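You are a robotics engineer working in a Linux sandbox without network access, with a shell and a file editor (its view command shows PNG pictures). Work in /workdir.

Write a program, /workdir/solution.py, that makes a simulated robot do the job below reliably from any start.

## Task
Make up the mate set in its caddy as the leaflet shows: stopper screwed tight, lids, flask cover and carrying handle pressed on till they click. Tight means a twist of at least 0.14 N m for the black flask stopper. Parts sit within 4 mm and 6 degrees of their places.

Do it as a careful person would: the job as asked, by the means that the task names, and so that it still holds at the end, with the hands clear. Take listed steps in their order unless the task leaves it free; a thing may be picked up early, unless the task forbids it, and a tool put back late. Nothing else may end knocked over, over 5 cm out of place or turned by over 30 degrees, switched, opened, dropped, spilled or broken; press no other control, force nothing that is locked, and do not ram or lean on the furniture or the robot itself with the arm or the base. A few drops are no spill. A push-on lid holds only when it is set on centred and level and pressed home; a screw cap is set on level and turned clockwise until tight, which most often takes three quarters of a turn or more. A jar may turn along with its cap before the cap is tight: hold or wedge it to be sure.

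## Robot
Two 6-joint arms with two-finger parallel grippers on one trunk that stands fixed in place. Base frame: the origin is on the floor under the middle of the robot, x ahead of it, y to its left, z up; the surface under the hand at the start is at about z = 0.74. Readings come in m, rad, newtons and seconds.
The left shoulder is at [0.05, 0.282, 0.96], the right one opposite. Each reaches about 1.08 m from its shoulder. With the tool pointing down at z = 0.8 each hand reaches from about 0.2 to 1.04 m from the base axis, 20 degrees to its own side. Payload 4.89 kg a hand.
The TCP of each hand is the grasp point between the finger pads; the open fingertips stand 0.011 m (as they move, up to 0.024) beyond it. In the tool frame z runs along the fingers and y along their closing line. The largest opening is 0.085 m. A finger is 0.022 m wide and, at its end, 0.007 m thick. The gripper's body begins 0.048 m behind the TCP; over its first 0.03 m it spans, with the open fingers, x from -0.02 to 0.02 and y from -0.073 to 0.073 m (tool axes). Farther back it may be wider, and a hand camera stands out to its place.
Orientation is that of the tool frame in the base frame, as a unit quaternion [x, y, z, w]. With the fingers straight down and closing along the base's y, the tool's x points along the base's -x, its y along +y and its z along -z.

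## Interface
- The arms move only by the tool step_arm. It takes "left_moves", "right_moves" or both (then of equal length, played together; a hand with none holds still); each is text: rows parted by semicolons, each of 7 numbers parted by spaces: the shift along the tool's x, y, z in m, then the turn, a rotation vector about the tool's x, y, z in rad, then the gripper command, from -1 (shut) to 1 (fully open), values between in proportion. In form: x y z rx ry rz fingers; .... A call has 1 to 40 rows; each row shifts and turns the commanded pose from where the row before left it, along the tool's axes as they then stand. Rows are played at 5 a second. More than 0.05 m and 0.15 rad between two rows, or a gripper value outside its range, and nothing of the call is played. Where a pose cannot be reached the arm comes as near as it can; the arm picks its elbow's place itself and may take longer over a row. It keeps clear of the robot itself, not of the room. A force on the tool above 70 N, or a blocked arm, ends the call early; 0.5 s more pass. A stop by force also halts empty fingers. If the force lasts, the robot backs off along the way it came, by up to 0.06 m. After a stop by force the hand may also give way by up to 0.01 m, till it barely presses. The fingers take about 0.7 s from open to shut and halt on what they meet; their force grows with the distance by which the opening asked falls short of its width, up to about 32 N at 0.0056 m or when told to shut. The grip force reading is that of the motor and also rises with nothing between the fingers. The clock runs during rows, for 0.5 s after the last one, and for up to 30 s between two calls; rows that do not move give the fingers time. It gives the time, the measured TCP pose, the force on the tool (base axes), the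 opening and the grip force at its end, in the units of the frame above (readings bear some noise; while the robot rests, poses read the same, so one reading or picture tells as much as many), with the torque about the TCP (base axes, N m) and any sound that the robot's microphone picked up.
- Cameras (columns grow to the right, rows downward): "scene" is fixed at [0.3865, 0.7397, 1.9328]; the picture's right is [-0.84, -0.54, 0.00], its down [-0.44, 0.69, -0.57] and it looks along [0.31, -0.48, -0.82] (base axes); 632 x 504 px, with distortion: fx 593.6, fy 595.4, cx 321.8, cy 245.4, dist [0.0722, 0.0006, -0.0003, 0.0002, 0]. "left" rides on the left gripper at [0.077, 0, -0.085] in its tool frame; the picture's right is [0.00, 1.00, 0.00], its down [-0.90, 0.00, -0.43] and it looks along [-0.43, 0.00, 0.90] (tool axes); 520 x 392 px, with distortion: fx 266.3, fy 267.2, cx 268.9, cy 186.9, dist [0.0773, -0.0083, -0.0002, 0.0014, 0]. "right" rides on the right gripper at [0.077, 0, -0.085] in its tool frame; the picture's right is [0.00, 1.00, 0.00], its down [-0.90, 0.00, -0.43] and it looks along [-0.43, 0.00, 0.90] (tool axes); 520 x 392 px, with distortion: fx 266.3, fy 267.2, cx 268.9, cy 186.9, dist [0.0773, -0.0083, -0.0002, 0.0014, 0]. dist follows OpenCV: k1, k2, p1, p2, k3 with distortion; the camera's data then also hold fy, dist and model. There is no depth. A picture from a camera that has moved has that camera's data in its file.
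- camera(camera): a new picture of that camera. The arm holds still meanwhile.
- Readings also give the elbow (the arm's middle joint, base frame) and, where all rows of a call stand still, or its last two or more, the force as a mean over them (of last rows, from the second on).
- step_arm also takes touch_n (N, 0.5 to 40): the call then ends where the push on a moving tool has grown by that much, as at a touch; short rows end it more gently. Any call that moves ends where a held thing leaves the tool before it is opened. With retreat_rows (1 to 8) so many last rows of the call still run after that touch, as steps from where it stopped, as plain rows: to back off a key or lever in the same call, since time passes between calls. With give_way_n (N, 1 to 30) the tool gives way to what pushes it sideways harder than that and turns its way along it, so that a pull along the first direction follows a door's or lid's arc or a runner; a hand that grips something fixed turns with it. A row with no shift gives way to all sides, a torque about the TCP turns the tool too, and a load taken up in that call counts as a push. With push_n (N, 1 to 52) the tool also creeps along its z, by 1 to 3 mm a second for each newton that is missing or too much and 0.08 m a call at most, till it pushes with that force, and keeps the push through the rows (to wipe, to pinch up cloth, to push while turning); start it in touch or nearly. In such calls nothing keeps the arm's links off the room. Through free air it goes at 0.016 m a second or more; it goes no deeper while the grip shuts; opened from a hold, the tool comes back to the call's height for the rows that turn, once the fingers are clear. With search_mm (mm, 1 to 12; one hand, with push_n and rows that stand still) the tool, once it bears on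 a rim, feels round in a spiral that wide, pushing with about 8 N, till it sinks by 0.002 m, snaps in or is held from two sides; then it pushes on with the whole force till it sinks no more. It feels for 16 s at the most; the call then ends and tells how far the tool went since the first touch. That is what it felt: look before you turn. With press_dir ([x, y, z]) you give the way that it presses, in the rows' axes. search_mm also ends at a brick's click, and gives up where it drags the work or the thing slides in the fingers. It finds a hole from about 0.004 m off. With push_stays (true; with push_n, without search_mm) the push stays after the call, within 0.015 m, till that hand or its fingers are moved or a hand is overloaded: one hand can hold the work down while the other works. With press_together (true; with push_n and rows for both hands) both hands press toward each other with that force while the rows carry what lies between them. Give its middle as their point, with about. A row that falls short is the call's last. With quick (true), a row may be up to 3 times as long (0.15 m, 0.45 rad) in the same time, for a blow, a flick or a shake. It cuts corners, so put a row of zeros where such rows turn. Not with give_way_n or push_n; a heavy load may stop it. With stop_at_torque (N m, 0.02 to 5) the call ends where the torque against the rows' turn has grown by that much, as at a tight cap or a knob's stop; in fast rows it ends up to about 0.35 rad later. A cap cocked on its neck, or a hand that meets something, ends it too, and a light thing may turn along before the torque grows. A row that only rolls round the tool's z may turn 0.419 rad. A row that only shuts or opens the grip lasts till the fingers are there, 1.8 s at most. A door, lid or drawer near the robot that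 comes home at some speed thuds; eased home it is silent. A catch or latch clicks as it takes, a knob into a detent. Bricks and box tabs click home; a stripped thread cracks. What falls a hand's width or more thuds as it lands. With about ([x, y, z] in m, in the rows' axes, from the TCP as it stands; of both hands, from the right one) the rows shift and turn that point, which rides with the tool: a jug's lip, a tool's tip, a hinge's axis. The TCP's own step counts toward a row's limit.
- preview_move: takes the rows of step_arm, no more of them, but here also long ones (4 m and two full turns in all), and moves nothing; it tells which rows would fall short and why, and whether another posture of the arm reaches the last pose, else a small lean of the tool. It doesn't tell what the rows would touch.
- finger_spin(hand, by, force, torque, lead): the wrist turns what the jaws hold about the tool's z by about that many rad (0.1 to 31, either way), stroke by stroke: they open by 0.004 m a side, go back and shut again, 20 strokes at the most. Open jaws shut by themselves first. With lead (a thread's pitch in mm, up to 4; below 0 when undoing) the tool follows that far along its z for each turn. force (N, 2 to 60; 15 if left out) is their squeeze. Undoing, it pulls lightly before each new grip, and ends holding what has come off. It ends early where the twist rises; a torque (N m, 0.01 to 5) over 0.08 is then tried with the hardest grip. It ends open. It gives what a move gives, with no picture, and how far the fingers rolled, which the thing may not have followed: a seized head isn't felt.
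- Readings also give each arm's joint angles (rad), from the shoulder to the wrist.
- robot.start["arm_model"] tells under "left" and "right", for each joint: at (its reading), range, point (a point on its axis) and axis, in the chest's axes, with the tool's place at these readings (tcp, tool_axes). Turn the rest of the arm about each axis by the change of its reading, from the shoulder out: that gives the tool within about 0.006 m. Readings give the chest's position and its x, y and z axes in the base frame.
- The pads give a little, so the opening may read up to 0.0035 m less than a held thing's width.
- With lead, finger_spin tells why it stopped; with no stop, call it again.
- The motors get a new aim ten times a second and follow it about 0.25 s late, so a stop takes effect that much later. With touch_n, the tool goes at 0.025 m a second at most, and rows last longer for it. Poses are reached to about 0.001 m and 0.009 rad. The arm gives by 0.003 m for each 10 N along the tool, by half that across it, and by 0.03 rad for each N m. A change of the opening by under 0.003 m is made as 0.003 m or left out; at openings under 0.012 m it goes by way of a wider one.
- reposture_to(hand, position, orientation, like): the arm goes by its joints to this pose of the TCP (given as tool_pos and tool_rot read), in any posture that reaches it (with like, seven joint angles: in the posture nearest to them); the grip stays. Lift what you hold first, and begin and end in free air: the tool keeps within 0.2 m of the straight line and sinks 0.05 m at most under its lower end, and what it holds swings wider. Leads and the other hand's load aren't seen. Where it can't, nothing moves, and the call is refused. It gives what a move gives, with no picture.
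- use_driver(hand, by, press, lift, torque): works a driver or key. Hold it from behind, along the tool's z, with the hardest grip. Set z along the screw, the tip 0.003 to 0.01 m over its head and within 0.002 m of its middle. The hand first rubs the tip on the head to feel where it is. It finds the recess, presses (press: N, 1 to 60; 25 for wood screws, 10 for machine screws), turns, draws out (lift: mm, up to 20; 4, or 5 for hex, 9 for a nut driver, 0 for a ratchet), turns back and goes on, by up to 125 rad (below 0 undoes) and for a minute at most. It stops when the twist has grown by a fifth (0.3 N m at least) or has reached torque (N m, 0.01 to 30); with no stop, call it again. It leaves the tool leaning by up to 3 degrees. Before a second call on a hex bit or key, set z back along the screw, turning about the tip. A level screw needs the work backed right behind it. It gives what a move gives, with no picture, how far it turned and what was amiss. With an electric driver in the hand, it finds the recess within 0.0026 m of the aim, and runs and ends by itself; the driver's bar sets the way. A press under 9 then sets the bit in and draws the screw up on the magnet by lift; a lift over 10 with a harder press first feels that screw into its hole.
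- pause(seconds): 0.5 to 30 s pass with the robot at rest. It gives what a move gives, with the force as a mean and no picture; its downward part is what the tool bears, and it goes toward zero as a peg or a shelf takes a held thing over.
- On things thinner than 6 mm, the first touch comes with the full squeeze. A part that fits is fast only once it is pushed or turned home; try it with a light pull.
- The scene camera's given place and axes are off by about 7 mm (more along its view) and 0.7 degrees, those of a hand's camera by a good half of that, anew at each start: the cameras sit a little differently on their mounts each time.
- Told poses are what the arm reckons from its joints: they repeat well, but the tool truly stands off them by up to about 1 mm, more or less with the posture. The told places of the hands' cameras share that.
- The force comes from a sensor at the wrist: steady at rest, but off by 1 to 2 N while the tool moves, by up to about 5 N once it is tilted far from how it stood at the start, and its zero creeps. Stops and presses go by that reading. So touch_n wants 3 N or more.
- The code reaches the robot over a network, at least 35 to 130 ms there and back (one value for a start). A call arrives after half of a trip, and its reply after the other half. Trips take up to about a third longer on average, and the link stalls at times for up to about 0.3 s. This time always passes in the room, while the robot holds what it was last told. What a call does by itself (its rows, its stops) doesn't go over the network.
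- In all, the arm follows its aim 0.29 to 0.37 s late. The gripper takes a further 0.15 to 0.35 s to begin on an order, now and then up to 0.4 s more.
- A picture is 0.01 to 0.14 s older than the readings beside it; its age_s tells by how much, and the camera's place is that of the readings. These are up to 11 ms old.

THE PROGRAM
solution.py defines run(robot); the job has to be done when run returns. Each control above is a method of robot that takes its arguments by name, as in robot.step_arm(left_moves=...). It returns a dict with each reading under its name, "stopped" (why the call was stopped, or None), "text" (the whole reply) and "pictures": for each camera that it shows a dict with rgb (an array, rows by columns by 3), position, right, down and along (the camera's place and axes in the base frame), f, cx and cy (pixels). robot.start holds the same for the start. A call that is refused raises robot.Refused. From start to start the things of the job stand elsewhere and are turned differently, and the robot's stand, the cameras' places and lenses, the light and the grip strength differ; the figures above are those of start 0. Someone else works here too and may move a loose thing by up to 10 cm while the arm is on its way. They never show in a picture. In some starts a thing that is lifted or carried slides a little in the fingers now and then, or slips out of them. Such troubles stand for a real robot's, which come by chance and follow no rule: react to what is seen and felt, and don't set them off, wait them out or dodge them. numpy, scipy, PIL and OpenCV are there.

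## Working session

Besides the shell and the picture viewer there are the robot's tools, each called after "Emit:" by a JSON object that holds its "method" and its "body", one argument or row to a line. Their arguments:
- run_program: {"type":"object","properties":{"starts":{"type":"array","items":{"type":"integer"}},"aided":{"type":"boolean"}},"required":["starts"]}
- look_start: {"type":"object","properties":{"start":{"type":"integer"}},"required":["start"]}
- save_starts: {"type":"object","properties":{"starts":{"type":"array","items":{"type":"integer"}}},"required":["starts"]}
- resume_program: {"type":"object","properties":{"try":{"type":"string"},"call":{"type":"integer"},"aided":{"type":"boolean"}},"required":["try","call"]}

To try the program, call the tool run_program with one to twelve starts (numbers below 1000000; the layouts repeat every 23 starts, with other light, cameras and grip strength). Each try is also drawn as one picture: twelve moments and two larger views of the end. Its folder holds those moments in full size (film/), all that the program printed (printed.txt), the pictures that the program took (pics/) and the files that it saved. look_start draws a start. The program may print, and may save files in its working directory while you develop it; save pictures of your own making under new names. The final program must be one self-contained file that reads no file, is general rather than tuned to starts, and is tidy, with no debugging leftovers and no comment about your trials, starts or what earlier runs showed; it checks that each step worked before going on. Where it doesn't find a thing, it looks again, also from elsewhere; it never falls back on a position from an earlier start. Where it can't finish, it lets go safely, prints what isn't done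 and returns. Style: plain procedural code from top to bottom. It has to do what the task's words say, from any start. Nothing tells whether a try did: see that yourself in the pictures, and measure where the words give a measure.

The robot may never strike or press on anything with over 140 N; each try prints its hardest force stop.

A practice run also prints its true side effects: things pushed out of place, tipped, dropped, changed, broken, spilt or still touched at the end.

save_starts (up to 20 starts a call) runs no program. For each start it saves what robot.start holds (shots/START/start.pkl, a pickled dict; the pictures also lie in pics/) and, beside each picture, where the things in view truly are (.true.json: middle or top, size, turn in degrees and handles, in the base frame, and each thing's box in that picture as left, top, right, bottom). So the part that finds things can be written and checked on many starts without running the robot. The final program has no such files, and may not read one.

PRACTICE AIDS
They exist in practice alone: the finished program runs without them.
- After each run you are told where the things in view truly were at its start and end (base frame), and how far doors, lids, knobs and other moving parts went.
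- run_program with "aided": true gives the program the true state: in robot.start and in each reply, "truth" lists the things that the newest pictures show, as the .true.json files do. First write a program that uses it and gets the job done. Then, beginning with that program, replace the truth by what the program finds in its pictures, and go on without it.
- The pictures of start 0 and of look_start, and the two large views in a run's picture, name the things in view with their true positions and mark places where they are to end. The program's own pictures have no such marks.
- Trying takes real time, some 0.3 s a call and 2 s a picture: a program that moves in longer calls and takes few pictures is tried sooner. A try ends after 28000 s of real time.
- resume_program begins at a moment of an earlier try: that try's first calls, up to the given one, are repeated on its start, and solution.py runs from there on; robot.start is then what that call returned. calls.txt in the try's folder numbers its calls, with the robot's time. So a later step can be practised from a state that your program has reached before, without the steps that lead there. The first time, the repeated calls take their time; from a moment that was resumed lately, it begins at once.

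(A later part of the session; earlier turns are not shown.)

View /workdir/v/a.png

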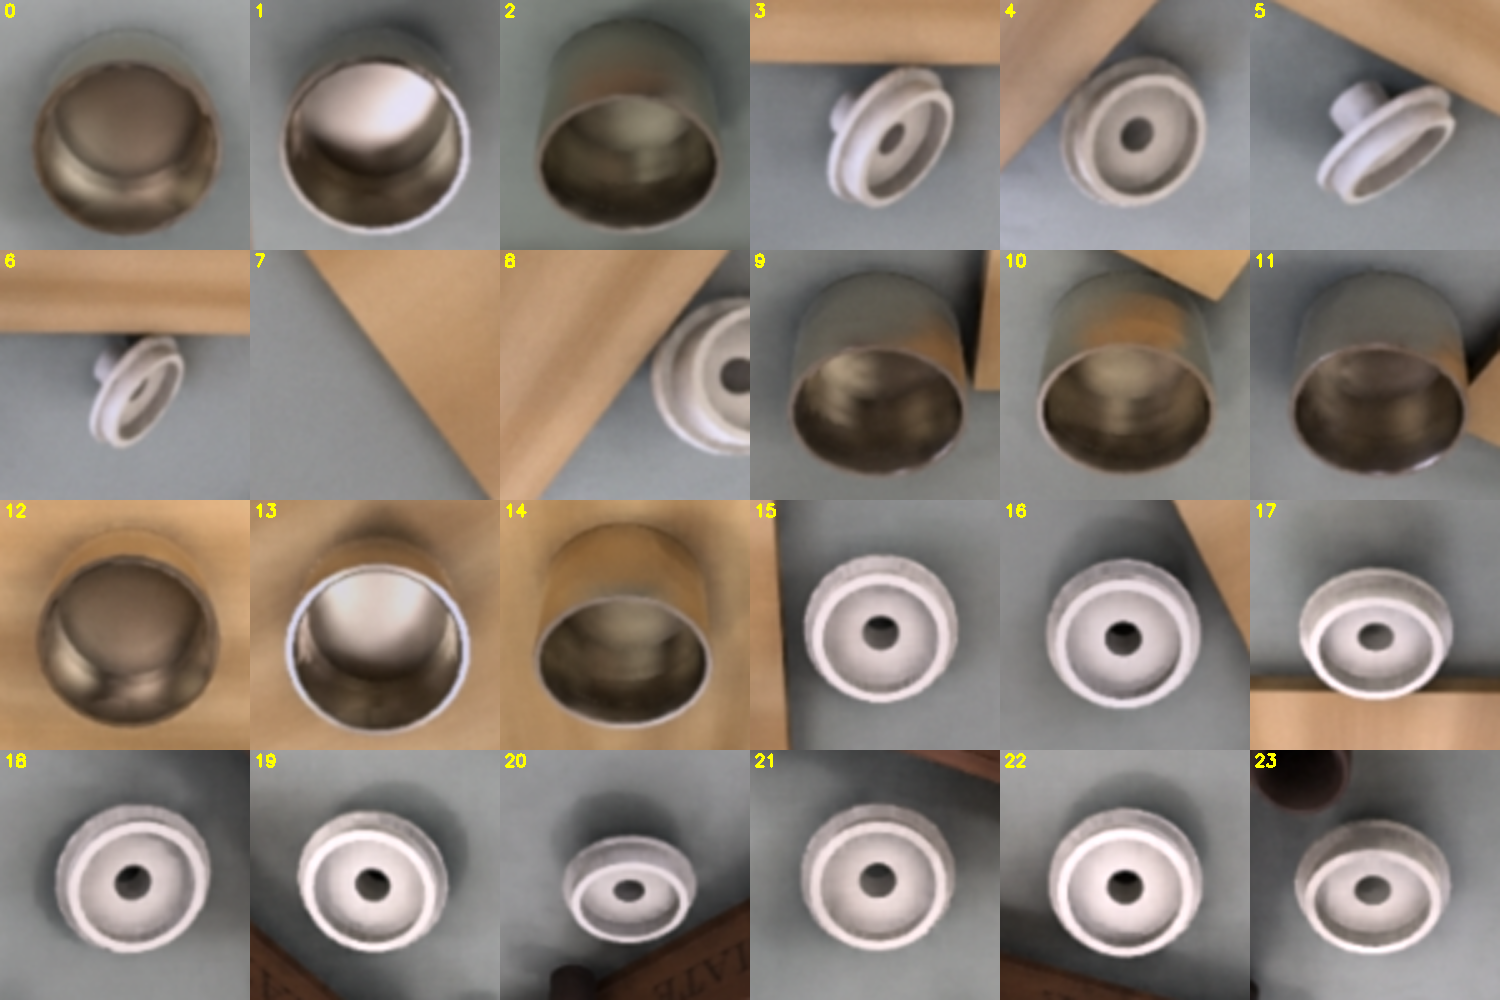

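```bash
cd /workdir/dev; wc -l p*.py; ls
```

```text
    88 p1_geom.py
   133 p2_shape.py
    90 p3_parts.py
   264 p4_arm.py
   254 p5_see.py
   265 p6_find.py
   277 p7_track.py
   238 p8_plan.py
   472 p9_job.py
    15 pic.py
    17 pk.py
  2113 total
all3.sh
allplan.sh
base.py
bench.py
build.py
calib0.py
ctx.sh
devtail.py
drops
e_go.py
e_probe.py
e_screw.py
e_survey.py
e_tw.py
ed1.py
ed10.py
ed2.py
ed3.py
ed4.py
ed5.py
ed6.py
ed7.py
ed8.py
ed9.py
fit1.pkl
fit1.py
fit1b.pkl
fit1b.py
fit2.py
fit3.pkl
fit3.py
lab.py
lg.sh
mos.py
p1_geom.py
p2_shape.py
p3_parts.py
p4_arm.py
p5_see.py
p6_find.py
p7_track.py
p8_plan.py
p9_job.py
pic.py
pk.py
refine.py
shapefit.py
show.sh
st.py
state.pkl
sub.py
surveys
t_survey.py
tr.sh
x1.pkl
x1.py
x10.py
x11.py
x12.py
x13.py
x2.py
x20.py
x21.py
x22.py
x23.py
x24.py
x25.py
x26.py
x27.py
x28.py
x29.py
x3.py
x30.py
x31.py
x32.py
x33.py
x34.py
x35.py
x36.py
x37.py
x38.py
x4.py
x40.py
x41.py
x42.py
x43.py
x44.py
x45.py
x46.py
x47.py
x48.py
x49.py
x5.py
x50.py
x51.py
x52.py
x53.py
x54.py
x55.py
x6.pkl
x6.py
x60.py
x61.py
x62.py
x63.py
x64.py
x65.py
x66.py
x67.py
x68.py
x69.py
x7.py
x70.py
x71.py
x72.py
x8.py
x9.py
```

```bash
cd /workdir/dev; cat p1_geom.py p2_shape.py p3_parts.py
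```

```text
"""Makes up the mate set in its caddy, in the order of the leaflet.

Every thing is a model of cylinders and boxes. The models are fitted to the edges in the hand cameras' pictures, and
the same models keep the arms clear of the room. Each step is looked at afterwards and done again if it did not hold.
"""
import collections
import contextlib
import functools
import itertools

import cv2
import numpy as np
from scipy.optimize import linprog
from scipy.spatial import cKDTree
from scipy.spatial.transform import Rotation

MM = 0.001
X, Y, Z = np.eye(3)
STILL = np.eye(4)
BOTH = (1, -1)


class Trouble(Exception):
    """A step did not go as planned."""


# ---------------------------------------------------------------- poses (4 x 4 matrices)

def unit(v):
    return np.asarray(v, float) / np.linalg.norm(v)


def pose(at=(0, 0, 0), axes=None):
    T = STILL.copy()
    T[:3, 3] = at
    if axes is not None:
        T[:3, :3] = axes
    return T


def turn(vector):
    return pose(axes=cv2.Rodrigues(np.asarray(vector, float))[0])


def inverse(T):
    return np.linalg.inv(T)


def apply(T, points):
    return np.asarray(points) @ T[:3, :3].T + T[:3, 3]


def nudge(six):
    return pose(six[:3]) @ turn(six[3:])


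def difference(A, B):
    """The shift and turn, in the axes of A, that lead from A to B."""
    D = inverse(A) @ B
    return np.r_[D[:3, 3], Rotation.from_matrix(D[:3, :3]).as_rotvec()]


def angle(a, b):
    return np.arccos(np.clip(np.dot(a, b), -1, 1))


def swing(a, b):
    """The shortest turn that takes direction a to direction b."""
    across = np.cross(a, b)
    if np.linalg.norm(across) < 1e-9:
        across = np.cross(a, X if abs(a[0]) < 0.9 else Y)
    return turn(unit(across) * angle(a, b))


def heading(T):
    return np.arctan2(T[1, 0], T[0, 0])


def flat(x, y, z, yaw):
    return pose([x, y, z]) @ turn(Z * yaw)


def compass(yaw):
    return np.array([np.cos(yaw), np.sin(yaw), 0.0])


def circle(count):
    return np.arange(count) * 2 * np.pi / count


# ---------------------------------------------------------------- models of the things (given in mm)

COLOURS = ['table', 'pine', 'brown', 'blue', 'green', 'red', 'yellow', 'white', 'black', 'steel', 'dark']


def rod(a, b, radius, colour='table', rims='', caps=''):
    """A cylinder from a to b. Of its ends ('a', 'b'), rims names those that show an edge and caps the closed ones."""
    return dict(a=np.array(a) * MM, b=np.array(b) * MM, radius=radius * MM, colour=colour, rims=rims, caps=caps)


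def drum(low, high, radius, colour='table', rims='ab', caps='', x=0, y=0):
    return rod([x, y, low], [x, y, high], radius, colour, rims, caps)


def box(xs, ys, zs, colour='table'):
    low, high = np.sort(np.array([xs, ys, zs]) * MM, axis=1).T
    return dict(middle=(low + high) / 2, half=(high - low) / 2, colour=colour)


def spread(a, b, step):
    count = max(1, int(round(np.linalg.norm(b - a) / step)))
    return a + np.outer((np.arange(count) + 0.5) / count, b - a)


def line(a, b, step=4):
    points = spread(np.array(a) * MM, np.array(b) * MM, step * MM)
    return np.hstack([points, np.tile(unit(np.subtract(b, a)), (len(points), 1))])


def ring(middle, radius, axis=Z):
    turns = circle(int(np.clip(round(radius * 1.6), 12, 40)))
    u, v = swing(Z, axis)[:3, :2].T
    out = np.outer(np.cos(turns), u) + np.outer(np.sin(turns), v)
    return np.hstack([(np.array(middle) + out * radius) * MM, np.cross(axis, out)])


def frame(xs, ys, z, step=4):
    corners = [[xs[0], ys[0], z], [xs[1], ys[0], z], [xs[1], ys[1], z], [xs[0], ys[1], z]]
    return np.vstack([line(corners[i - 1], corners[i], step) for i in range(4)])


def cage(xs, ys, zs, step=4):
    posts = [line([x, y, zs[0]], [x, y, zs[1]], step) for x in xs for y in ys]
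    return np.vstack([frame(xs, ys, zs[0], step), frame(xs, ys, zs[1], step)] + posts)


def model(rods=(), boxes=(), edges=(), **more):
    """Puts solids and edges together. The skin is a set of points on the solids, each with a normal and a colour."""
    edges, patches = [np.zeros((0, 6))] + list(edges), [(np.zeros((0, 3)), Z, 'table')]
    for r in rods:
        axis, size = unit(r['b'] - r['a']), r['radius'] / MM
        edges += [ring(r[end] / MM, size, axis) for end in r['rims']]
        for k, middle in enumerate(spread(r['a'], r['b'], 9 * MM)):
            points = ring(middle / MM, size, axis)[k % 3::3, :3]
            patches.append((points, (points - middle) / r['radius'], r['colour']))
        patches += [(ring(r[end] / MM, size * k, axis)[::2, :3], axis if end == 'b' else -axis, r['colour'])
                    for end in r['caps'] for k in (0.4, 0.8)]
    for b in boxes:
        ticks = [spread(-h * np.ones(1), h * np.ones(1), max(12 * MM, h / 6))[:, 0] for h in b['half']]
        for k, sign in np.ndindex(3, 2):
            face = [b['half'][k] * BOTH[sign] if i == k else ticks[i] for i in range(3)]
            points = b['middle'] + np.stack(np.meshgrid(*face), -1).reshape(-1, 3)
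            patches.append((points, np.eye(3)[k] * BOTH[sign], b['colour']))
    m = dict(more, edges=np.vstack(edges), skin=np.vstack([points for points, _, _ in patches]))
    m['normals'] = np.vstack([normals + 0 * points for points, normals, _ in patches])
    m['colours'] = np.array([COLOURS.index(colour) for points, _, colour in patches for _ in points], int)
    m['start'] = np.array([r['a'] for r in rods]).reshape(-1, 3)
    m['axis'] = np.array([unit(r['b'] - r['a']) for r in rods]).reshape(-1, 3)
    m['length'] = np.array([np.linalg.norm(r['b'] - r['a']) for r in rods])
    m['radius'] = np.array([r['radius'] for r in rods])
    m['middles'] = np.array([b['middle'] for b in boxes]).reshape(-1, 3)
    m['halves'] = np.array([b['half'] for b in boxes]).reshape(-1, 3)
    sides = [(k, c) for k, r in enumerate(rods) for c in spread(r['a'], r['b'], 4 * MM)]
    m['side_of'] = np.array([k for k, _ in sides], int)
    m['side_at'] = np.array([c for _, c in sides]).reshape(-1, 3)
    m['hull'] = np.vstack([m['edges'][:, :3], m['skin']])
    m['centre'] = (m['hull'].min(0) + m['hull'].max(0)) / 2
    m['reach'] = np.linalg.norm(m['hull'] - m['centre'], axis=1).max()
    return m


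def distance(m, points):
    """Signed distance of points, given in the model's axes, from its solids."""
    best = np.full(len(points), np.inf)
    if len(m['radius']):
        d = points[:, None] - m['start']
        along = (d * m['axis']).sum(2)
        out = np.sqrt(np.maximum((d * d).sum(2) - along ** 2, 0)) - m['radius']
        over = np.abs(along - m['length'] / 2) - m['length'] / 2
        best = (np.hypot(np.maximum(out, 0), np.maximum(over, 0)) + np.minimum(np.maximum(out, over), 0)).min(1)
    if len(m['halves']):
        d = np.abs(points[:, None] - m['middles']) - m['halves']
        best = np.minimum(best, (np.linalg.norm(np.maximum(d, 0), axis=2) + np.minimum(d.max(2), 0)).min(1))
    return best


def hidden(m, points, eye, grow):
    """Which points the model's solids, grown by that much, hide from the eye (all in the model's axes)."""
    rays = eye - points
    found = np.zeros(len(points), bool)
    if len(m['radius']):
        d = points[:, None] - m['start']
        along, rate = (d * m['axis']).sum(2), rays @ m['axis'].T + 1e-12
        a = (rays * rays).sum(1)[:, None] - rate ** 2 + 1e-12
        b = (d * rays[:, None]).sum(2) - along * rate
        root = b * b - a * ((d * d).sum(2) - along ** 2 - (m['radius'] + grow) ** 2)
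        half = np.sqrt(np.maximum(root, 0))
        low, high = (-grow - along) / rate, (m['length'] + grow - along) / rate
        enter = np.maximum(np.maximum((-b - half) / a, np.minimum(low, high)), 0)
        leave = np.minimum(np.minimum((-b + half) / a, np.maximum(low, high)), 1)
        found |= ((root > 0) & (enter < leave)).any(1)
    if len(m['halves']):
        d, rate = m['middles'] - points[:, None], rays[:, None] + 1e-12
        low, high = (d - m['halves'] - grow) / rate, (d + m['halves'] + grow) / rate
        found |= (np.maximum(np.minimum(low, high).max(2), 0) < np.minimum(np.maximum(low, high).min(2), 1)).any(1)
    return found


def outline(m, eye):
    """Points and directions of all edges of a model as seen from the eye, the sides of its rods included."""
    k = m['side_of']
    axis, radius = m['axis'][k], m['radius'][k][:, None]
    to_eye = eye - m['side_at']
    to_eye -= axis * (to_eye * axis).sum(1, keepdims=True)
    far = np.maximum(np.linalg.norm(to_eye, axis=1, keepdims=True), 1e-9)
    cosine = np.minimum(radius / far, 1)
    middle = m['side_at'] + to_eye / far * radius * cosine
    across = np.cross(axis, to_eye / far) * radius * np.sqrt(1 - cosine ** 2)
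    points = np.vstack([m['edges'][:, :3], middle + across, middle - across])
    real = np.r_[np.ones(len(m['edges']), bool), cosine[:, 0] < 0.95, cosine[:, 0] < 0.95]
    return points, np.vstack([m['edges'][:, 3:], axis, axis]), real


# ---------------------------------------------------------------- the set and its surroundings

DIVIDERS = ('divider 1', 'divider 2', 'divider 3')
POURERS = ('pourer 1', 'pourer 2')
SLENDER = ('straw', 'brush')
WIRY = ('straw', 'handle', 'bar')


def caddy_model():
    slots = (-68, 0, 68)
    walls = [box((-140.6, 140.6), (31 * s, 40 * s), (0, 46), 'brown') for s in BOTH]
    walls += [box((133 * s, 140.6 * s), (-40, 40), (0, 46), 'brown') for s in BOTH]
    tubes = [drum(3, 56, 10.6, 'dark', 'b', x=68 * s, y=-50) for s in BOTH]
    tubes += [drum(15, 46, 7.8, 'steel', 'b', x=147.8 * s) for s in BOTH]
    edges = [cage((-140.6, 140.6), (-39.8, 39.8), (0, 46)), frame((-133, 133), (-31, 31), 46)]
    edges += [ring([68 * s, -50, 56], 9.1) for s in BOTH] + [ring([147.8 * s, 0, 46], 5.6) for s in BOTH]
    edges += [line([x + 4.5 * k, 31.5 * s, 46], [x + 4.5 * k, 34.5 * s, 46], 1.5) for x in slots for k in BOTH for s in BOTH]
    return model(tubes, walls + [box((-133, 133), (-31, 31), (0, 8), 'brown')], edges, kind='caddy', size=0.04)


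def left_board_model():
    stands = [drum(0, 38, 11.5, 'pine', 'b', x=110, y=y) for y in (20, 80)] + [drum(0, 16, 17.2, 'pine', 'b', x=-90)]
    cleats = [box((x + 3.5 * s, x + 8.7 * s), (-89.5, -60.5), (0, 17), 'pine') for x in (10, 55, 100) for s in BOTH]
    return model(stands, [box((-139.6, 139.6), (-124.6, 124.6), (-11, 0), 'pine')] + cleats,
                 [frame((-139.6, 139.6), (-124.6, 124.6), 0)], kind='board', size=0.12)


def right_board_model():
    stands = [drum(0, 27, 8.8, 'pine', 'b', x=148 * s, y=-100) for s in BOTH]
    return model(stands, [box((-159.6, 159.6), (-119.7, 119.7), (-11, 0), 'pine')],
                 [frame((-159.6, 159.6), (-119.7, 119.7), 0)], kind='board', size=0.12)


def handle_model(sides):
    """The handle's bar, with a leg on each of those sides."""
    rods = [rod([148 * s, 0, 0], [148 * s, 0, 190.5], 3.9, 'steel', 'a') for s in sides]
    rods += [rod([148 * s, 0, 190.5], [134.5 * s, 0, 204], 3.9, 'steel') for s in sides]
    rods += [rod([134.5 * s, 0, 204], [50 * s, 0, 204], 3.9, 'steel') for s in BOTH]
    rods += [rod([46 * s, 0, 204], [50 * s, 0, 204], 7.3, 'brown', 'b') for s in BOTH]
    return model(rods + [rod([-46, 0, 204], [46, 0, 204], 9.9, 'brown')], kind='arch', size=0.01, colour='brown')


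def tin_model(colour):
    return model([drum(0, 64.5, 27.6, colour, caps='a'), drum(64.5, 76, 25, 'steel', 'b')],
                 edges=[ring([0, 0, 76], 22.7)], kind='round', size=0.027, colour=colour)


def cap_model(radius, height, top, colour):
    return model([drum(0, height - 1.5, radius, colour, 'a'), drum(height - 1.5, height, top, colour, 'b', 'b')],
                 edges=[ring([0, 0, 0], radius - 2.6)], kind='round', size=0.02, colour=colour)


MODELS = {
    'table': model(boxes=[box((-8, 830), (-800, 600), (-50, 0))],
                   edges=[line([0, -500, 0], [0, 575, 0], 10), line([0, 575, 0], [300, 575, 0], 10)]),
    'unseen': model(boxes=[box((0, 830), (-1000, 1000), (0, 260))]),
    'tub and wall': model(boxes=[box((105, 465), (-800, -530), (0, 116)), box((-400, 830), (-900, -825), (0, 900)),
                                 box((535, 830), (-900, -765), (0, 900))]),
    'chain': model(boxes=[box((535, 830), (545, 575), (0, 900))]),
    'leaflet': model(boxes=[box((0, 2), (-210, 210), (5, 302), 'white'), box((2, 40), (-208, 208), (25, 295), 'white')],
                     edges=[cage((0, 0.1), (-210, 210), (5, 302), 10)], kind='leaflet', size=0.1, colour='white'),
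    'left board': dict(left_board_model(), colour='pine'),
    'right board': dict(right_board_model(), colour='pine'),
    'caddy': dict(caddy_model(), colour='brown'),
    'flask': model([drum(0, 128, 27.6, 'blue', caps='a'), drum(128, 142, 24.2, 'steel', 'b')],
                   edges=[ring([0, 0, 142], 15.7)], kind='round', size=0.027, colour='blue'),
    'green tin': tin_model('green'),
    'red tin': tin_model('red'),
    'mate': model([drum(0, 66, 27.6, 'brown', 'a', 'a'), drum(66, 80, 28.2, 'steel')],
                  edges=[ring([0, 0, 80], 23.7)], kind='round', size=0.027, colour='brown'),
    'stopper': model([drum(0, 13.3, 12.9, 'black', 'a', 'a'), drum(13.3, 26.7, 19.9, 'black', caps='a'),
                      drum(26.7, 29, 18.4, 'black', 'b', 'b')], kind='round', size=0.014, colour='black'),
    'green lid': cap_model(28.4, 36, 28.3, 'green'),
    'red lid': cap_model(28.4, 36, 28.3, 'red'),
    'cover': cap_model(27.6, 40, 26.6, 'steel'),
    'straw': model([drum(0, 6, 4.5, 'steel', 'a'), drum(6, 37, 6.6, 'steel', 'b'), drum(37, 150, 3.3, 'steel', 'b'),
                    drum(96, 112, 4.5, 'steel')], kind='round', size=0.005, colour='steel'),
    'brush': model([drum(0, 40, 6.7, 'white'), drum(40, 66, 1.4, 'steel', ''), drum(66, 124.5, 5.9, 'yellow')],
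                   kind='round', size=0.005, colour='yellow'),
    'handle': handle_model(BOTH),
    'bar': handle_model(()),
}
MODELS.update(dict.fromkeys(DIVIDERS, model(
    boxes=[box((-3, 3), (-34.3, 34.3), (0, 66), 'brown')], edges=[cage((-3, 3), (-34.3, 34.3), (0, 66))],
    kind='plate', size=0.01, colour='brown')))
MODELS.update(dict.fromkeys(POURERS, model(
    [drum(0, 8, 20.2, 'white', 'a'), drum(8, 10.3, 24.4, 'white', 'b', 'b'), drum(10.3, 26, 8.8, 'white', 'b')],
    edges=[ring([0, 0, 26.3], 5.7)], kind='round', size=0.014, colour='white')))
```

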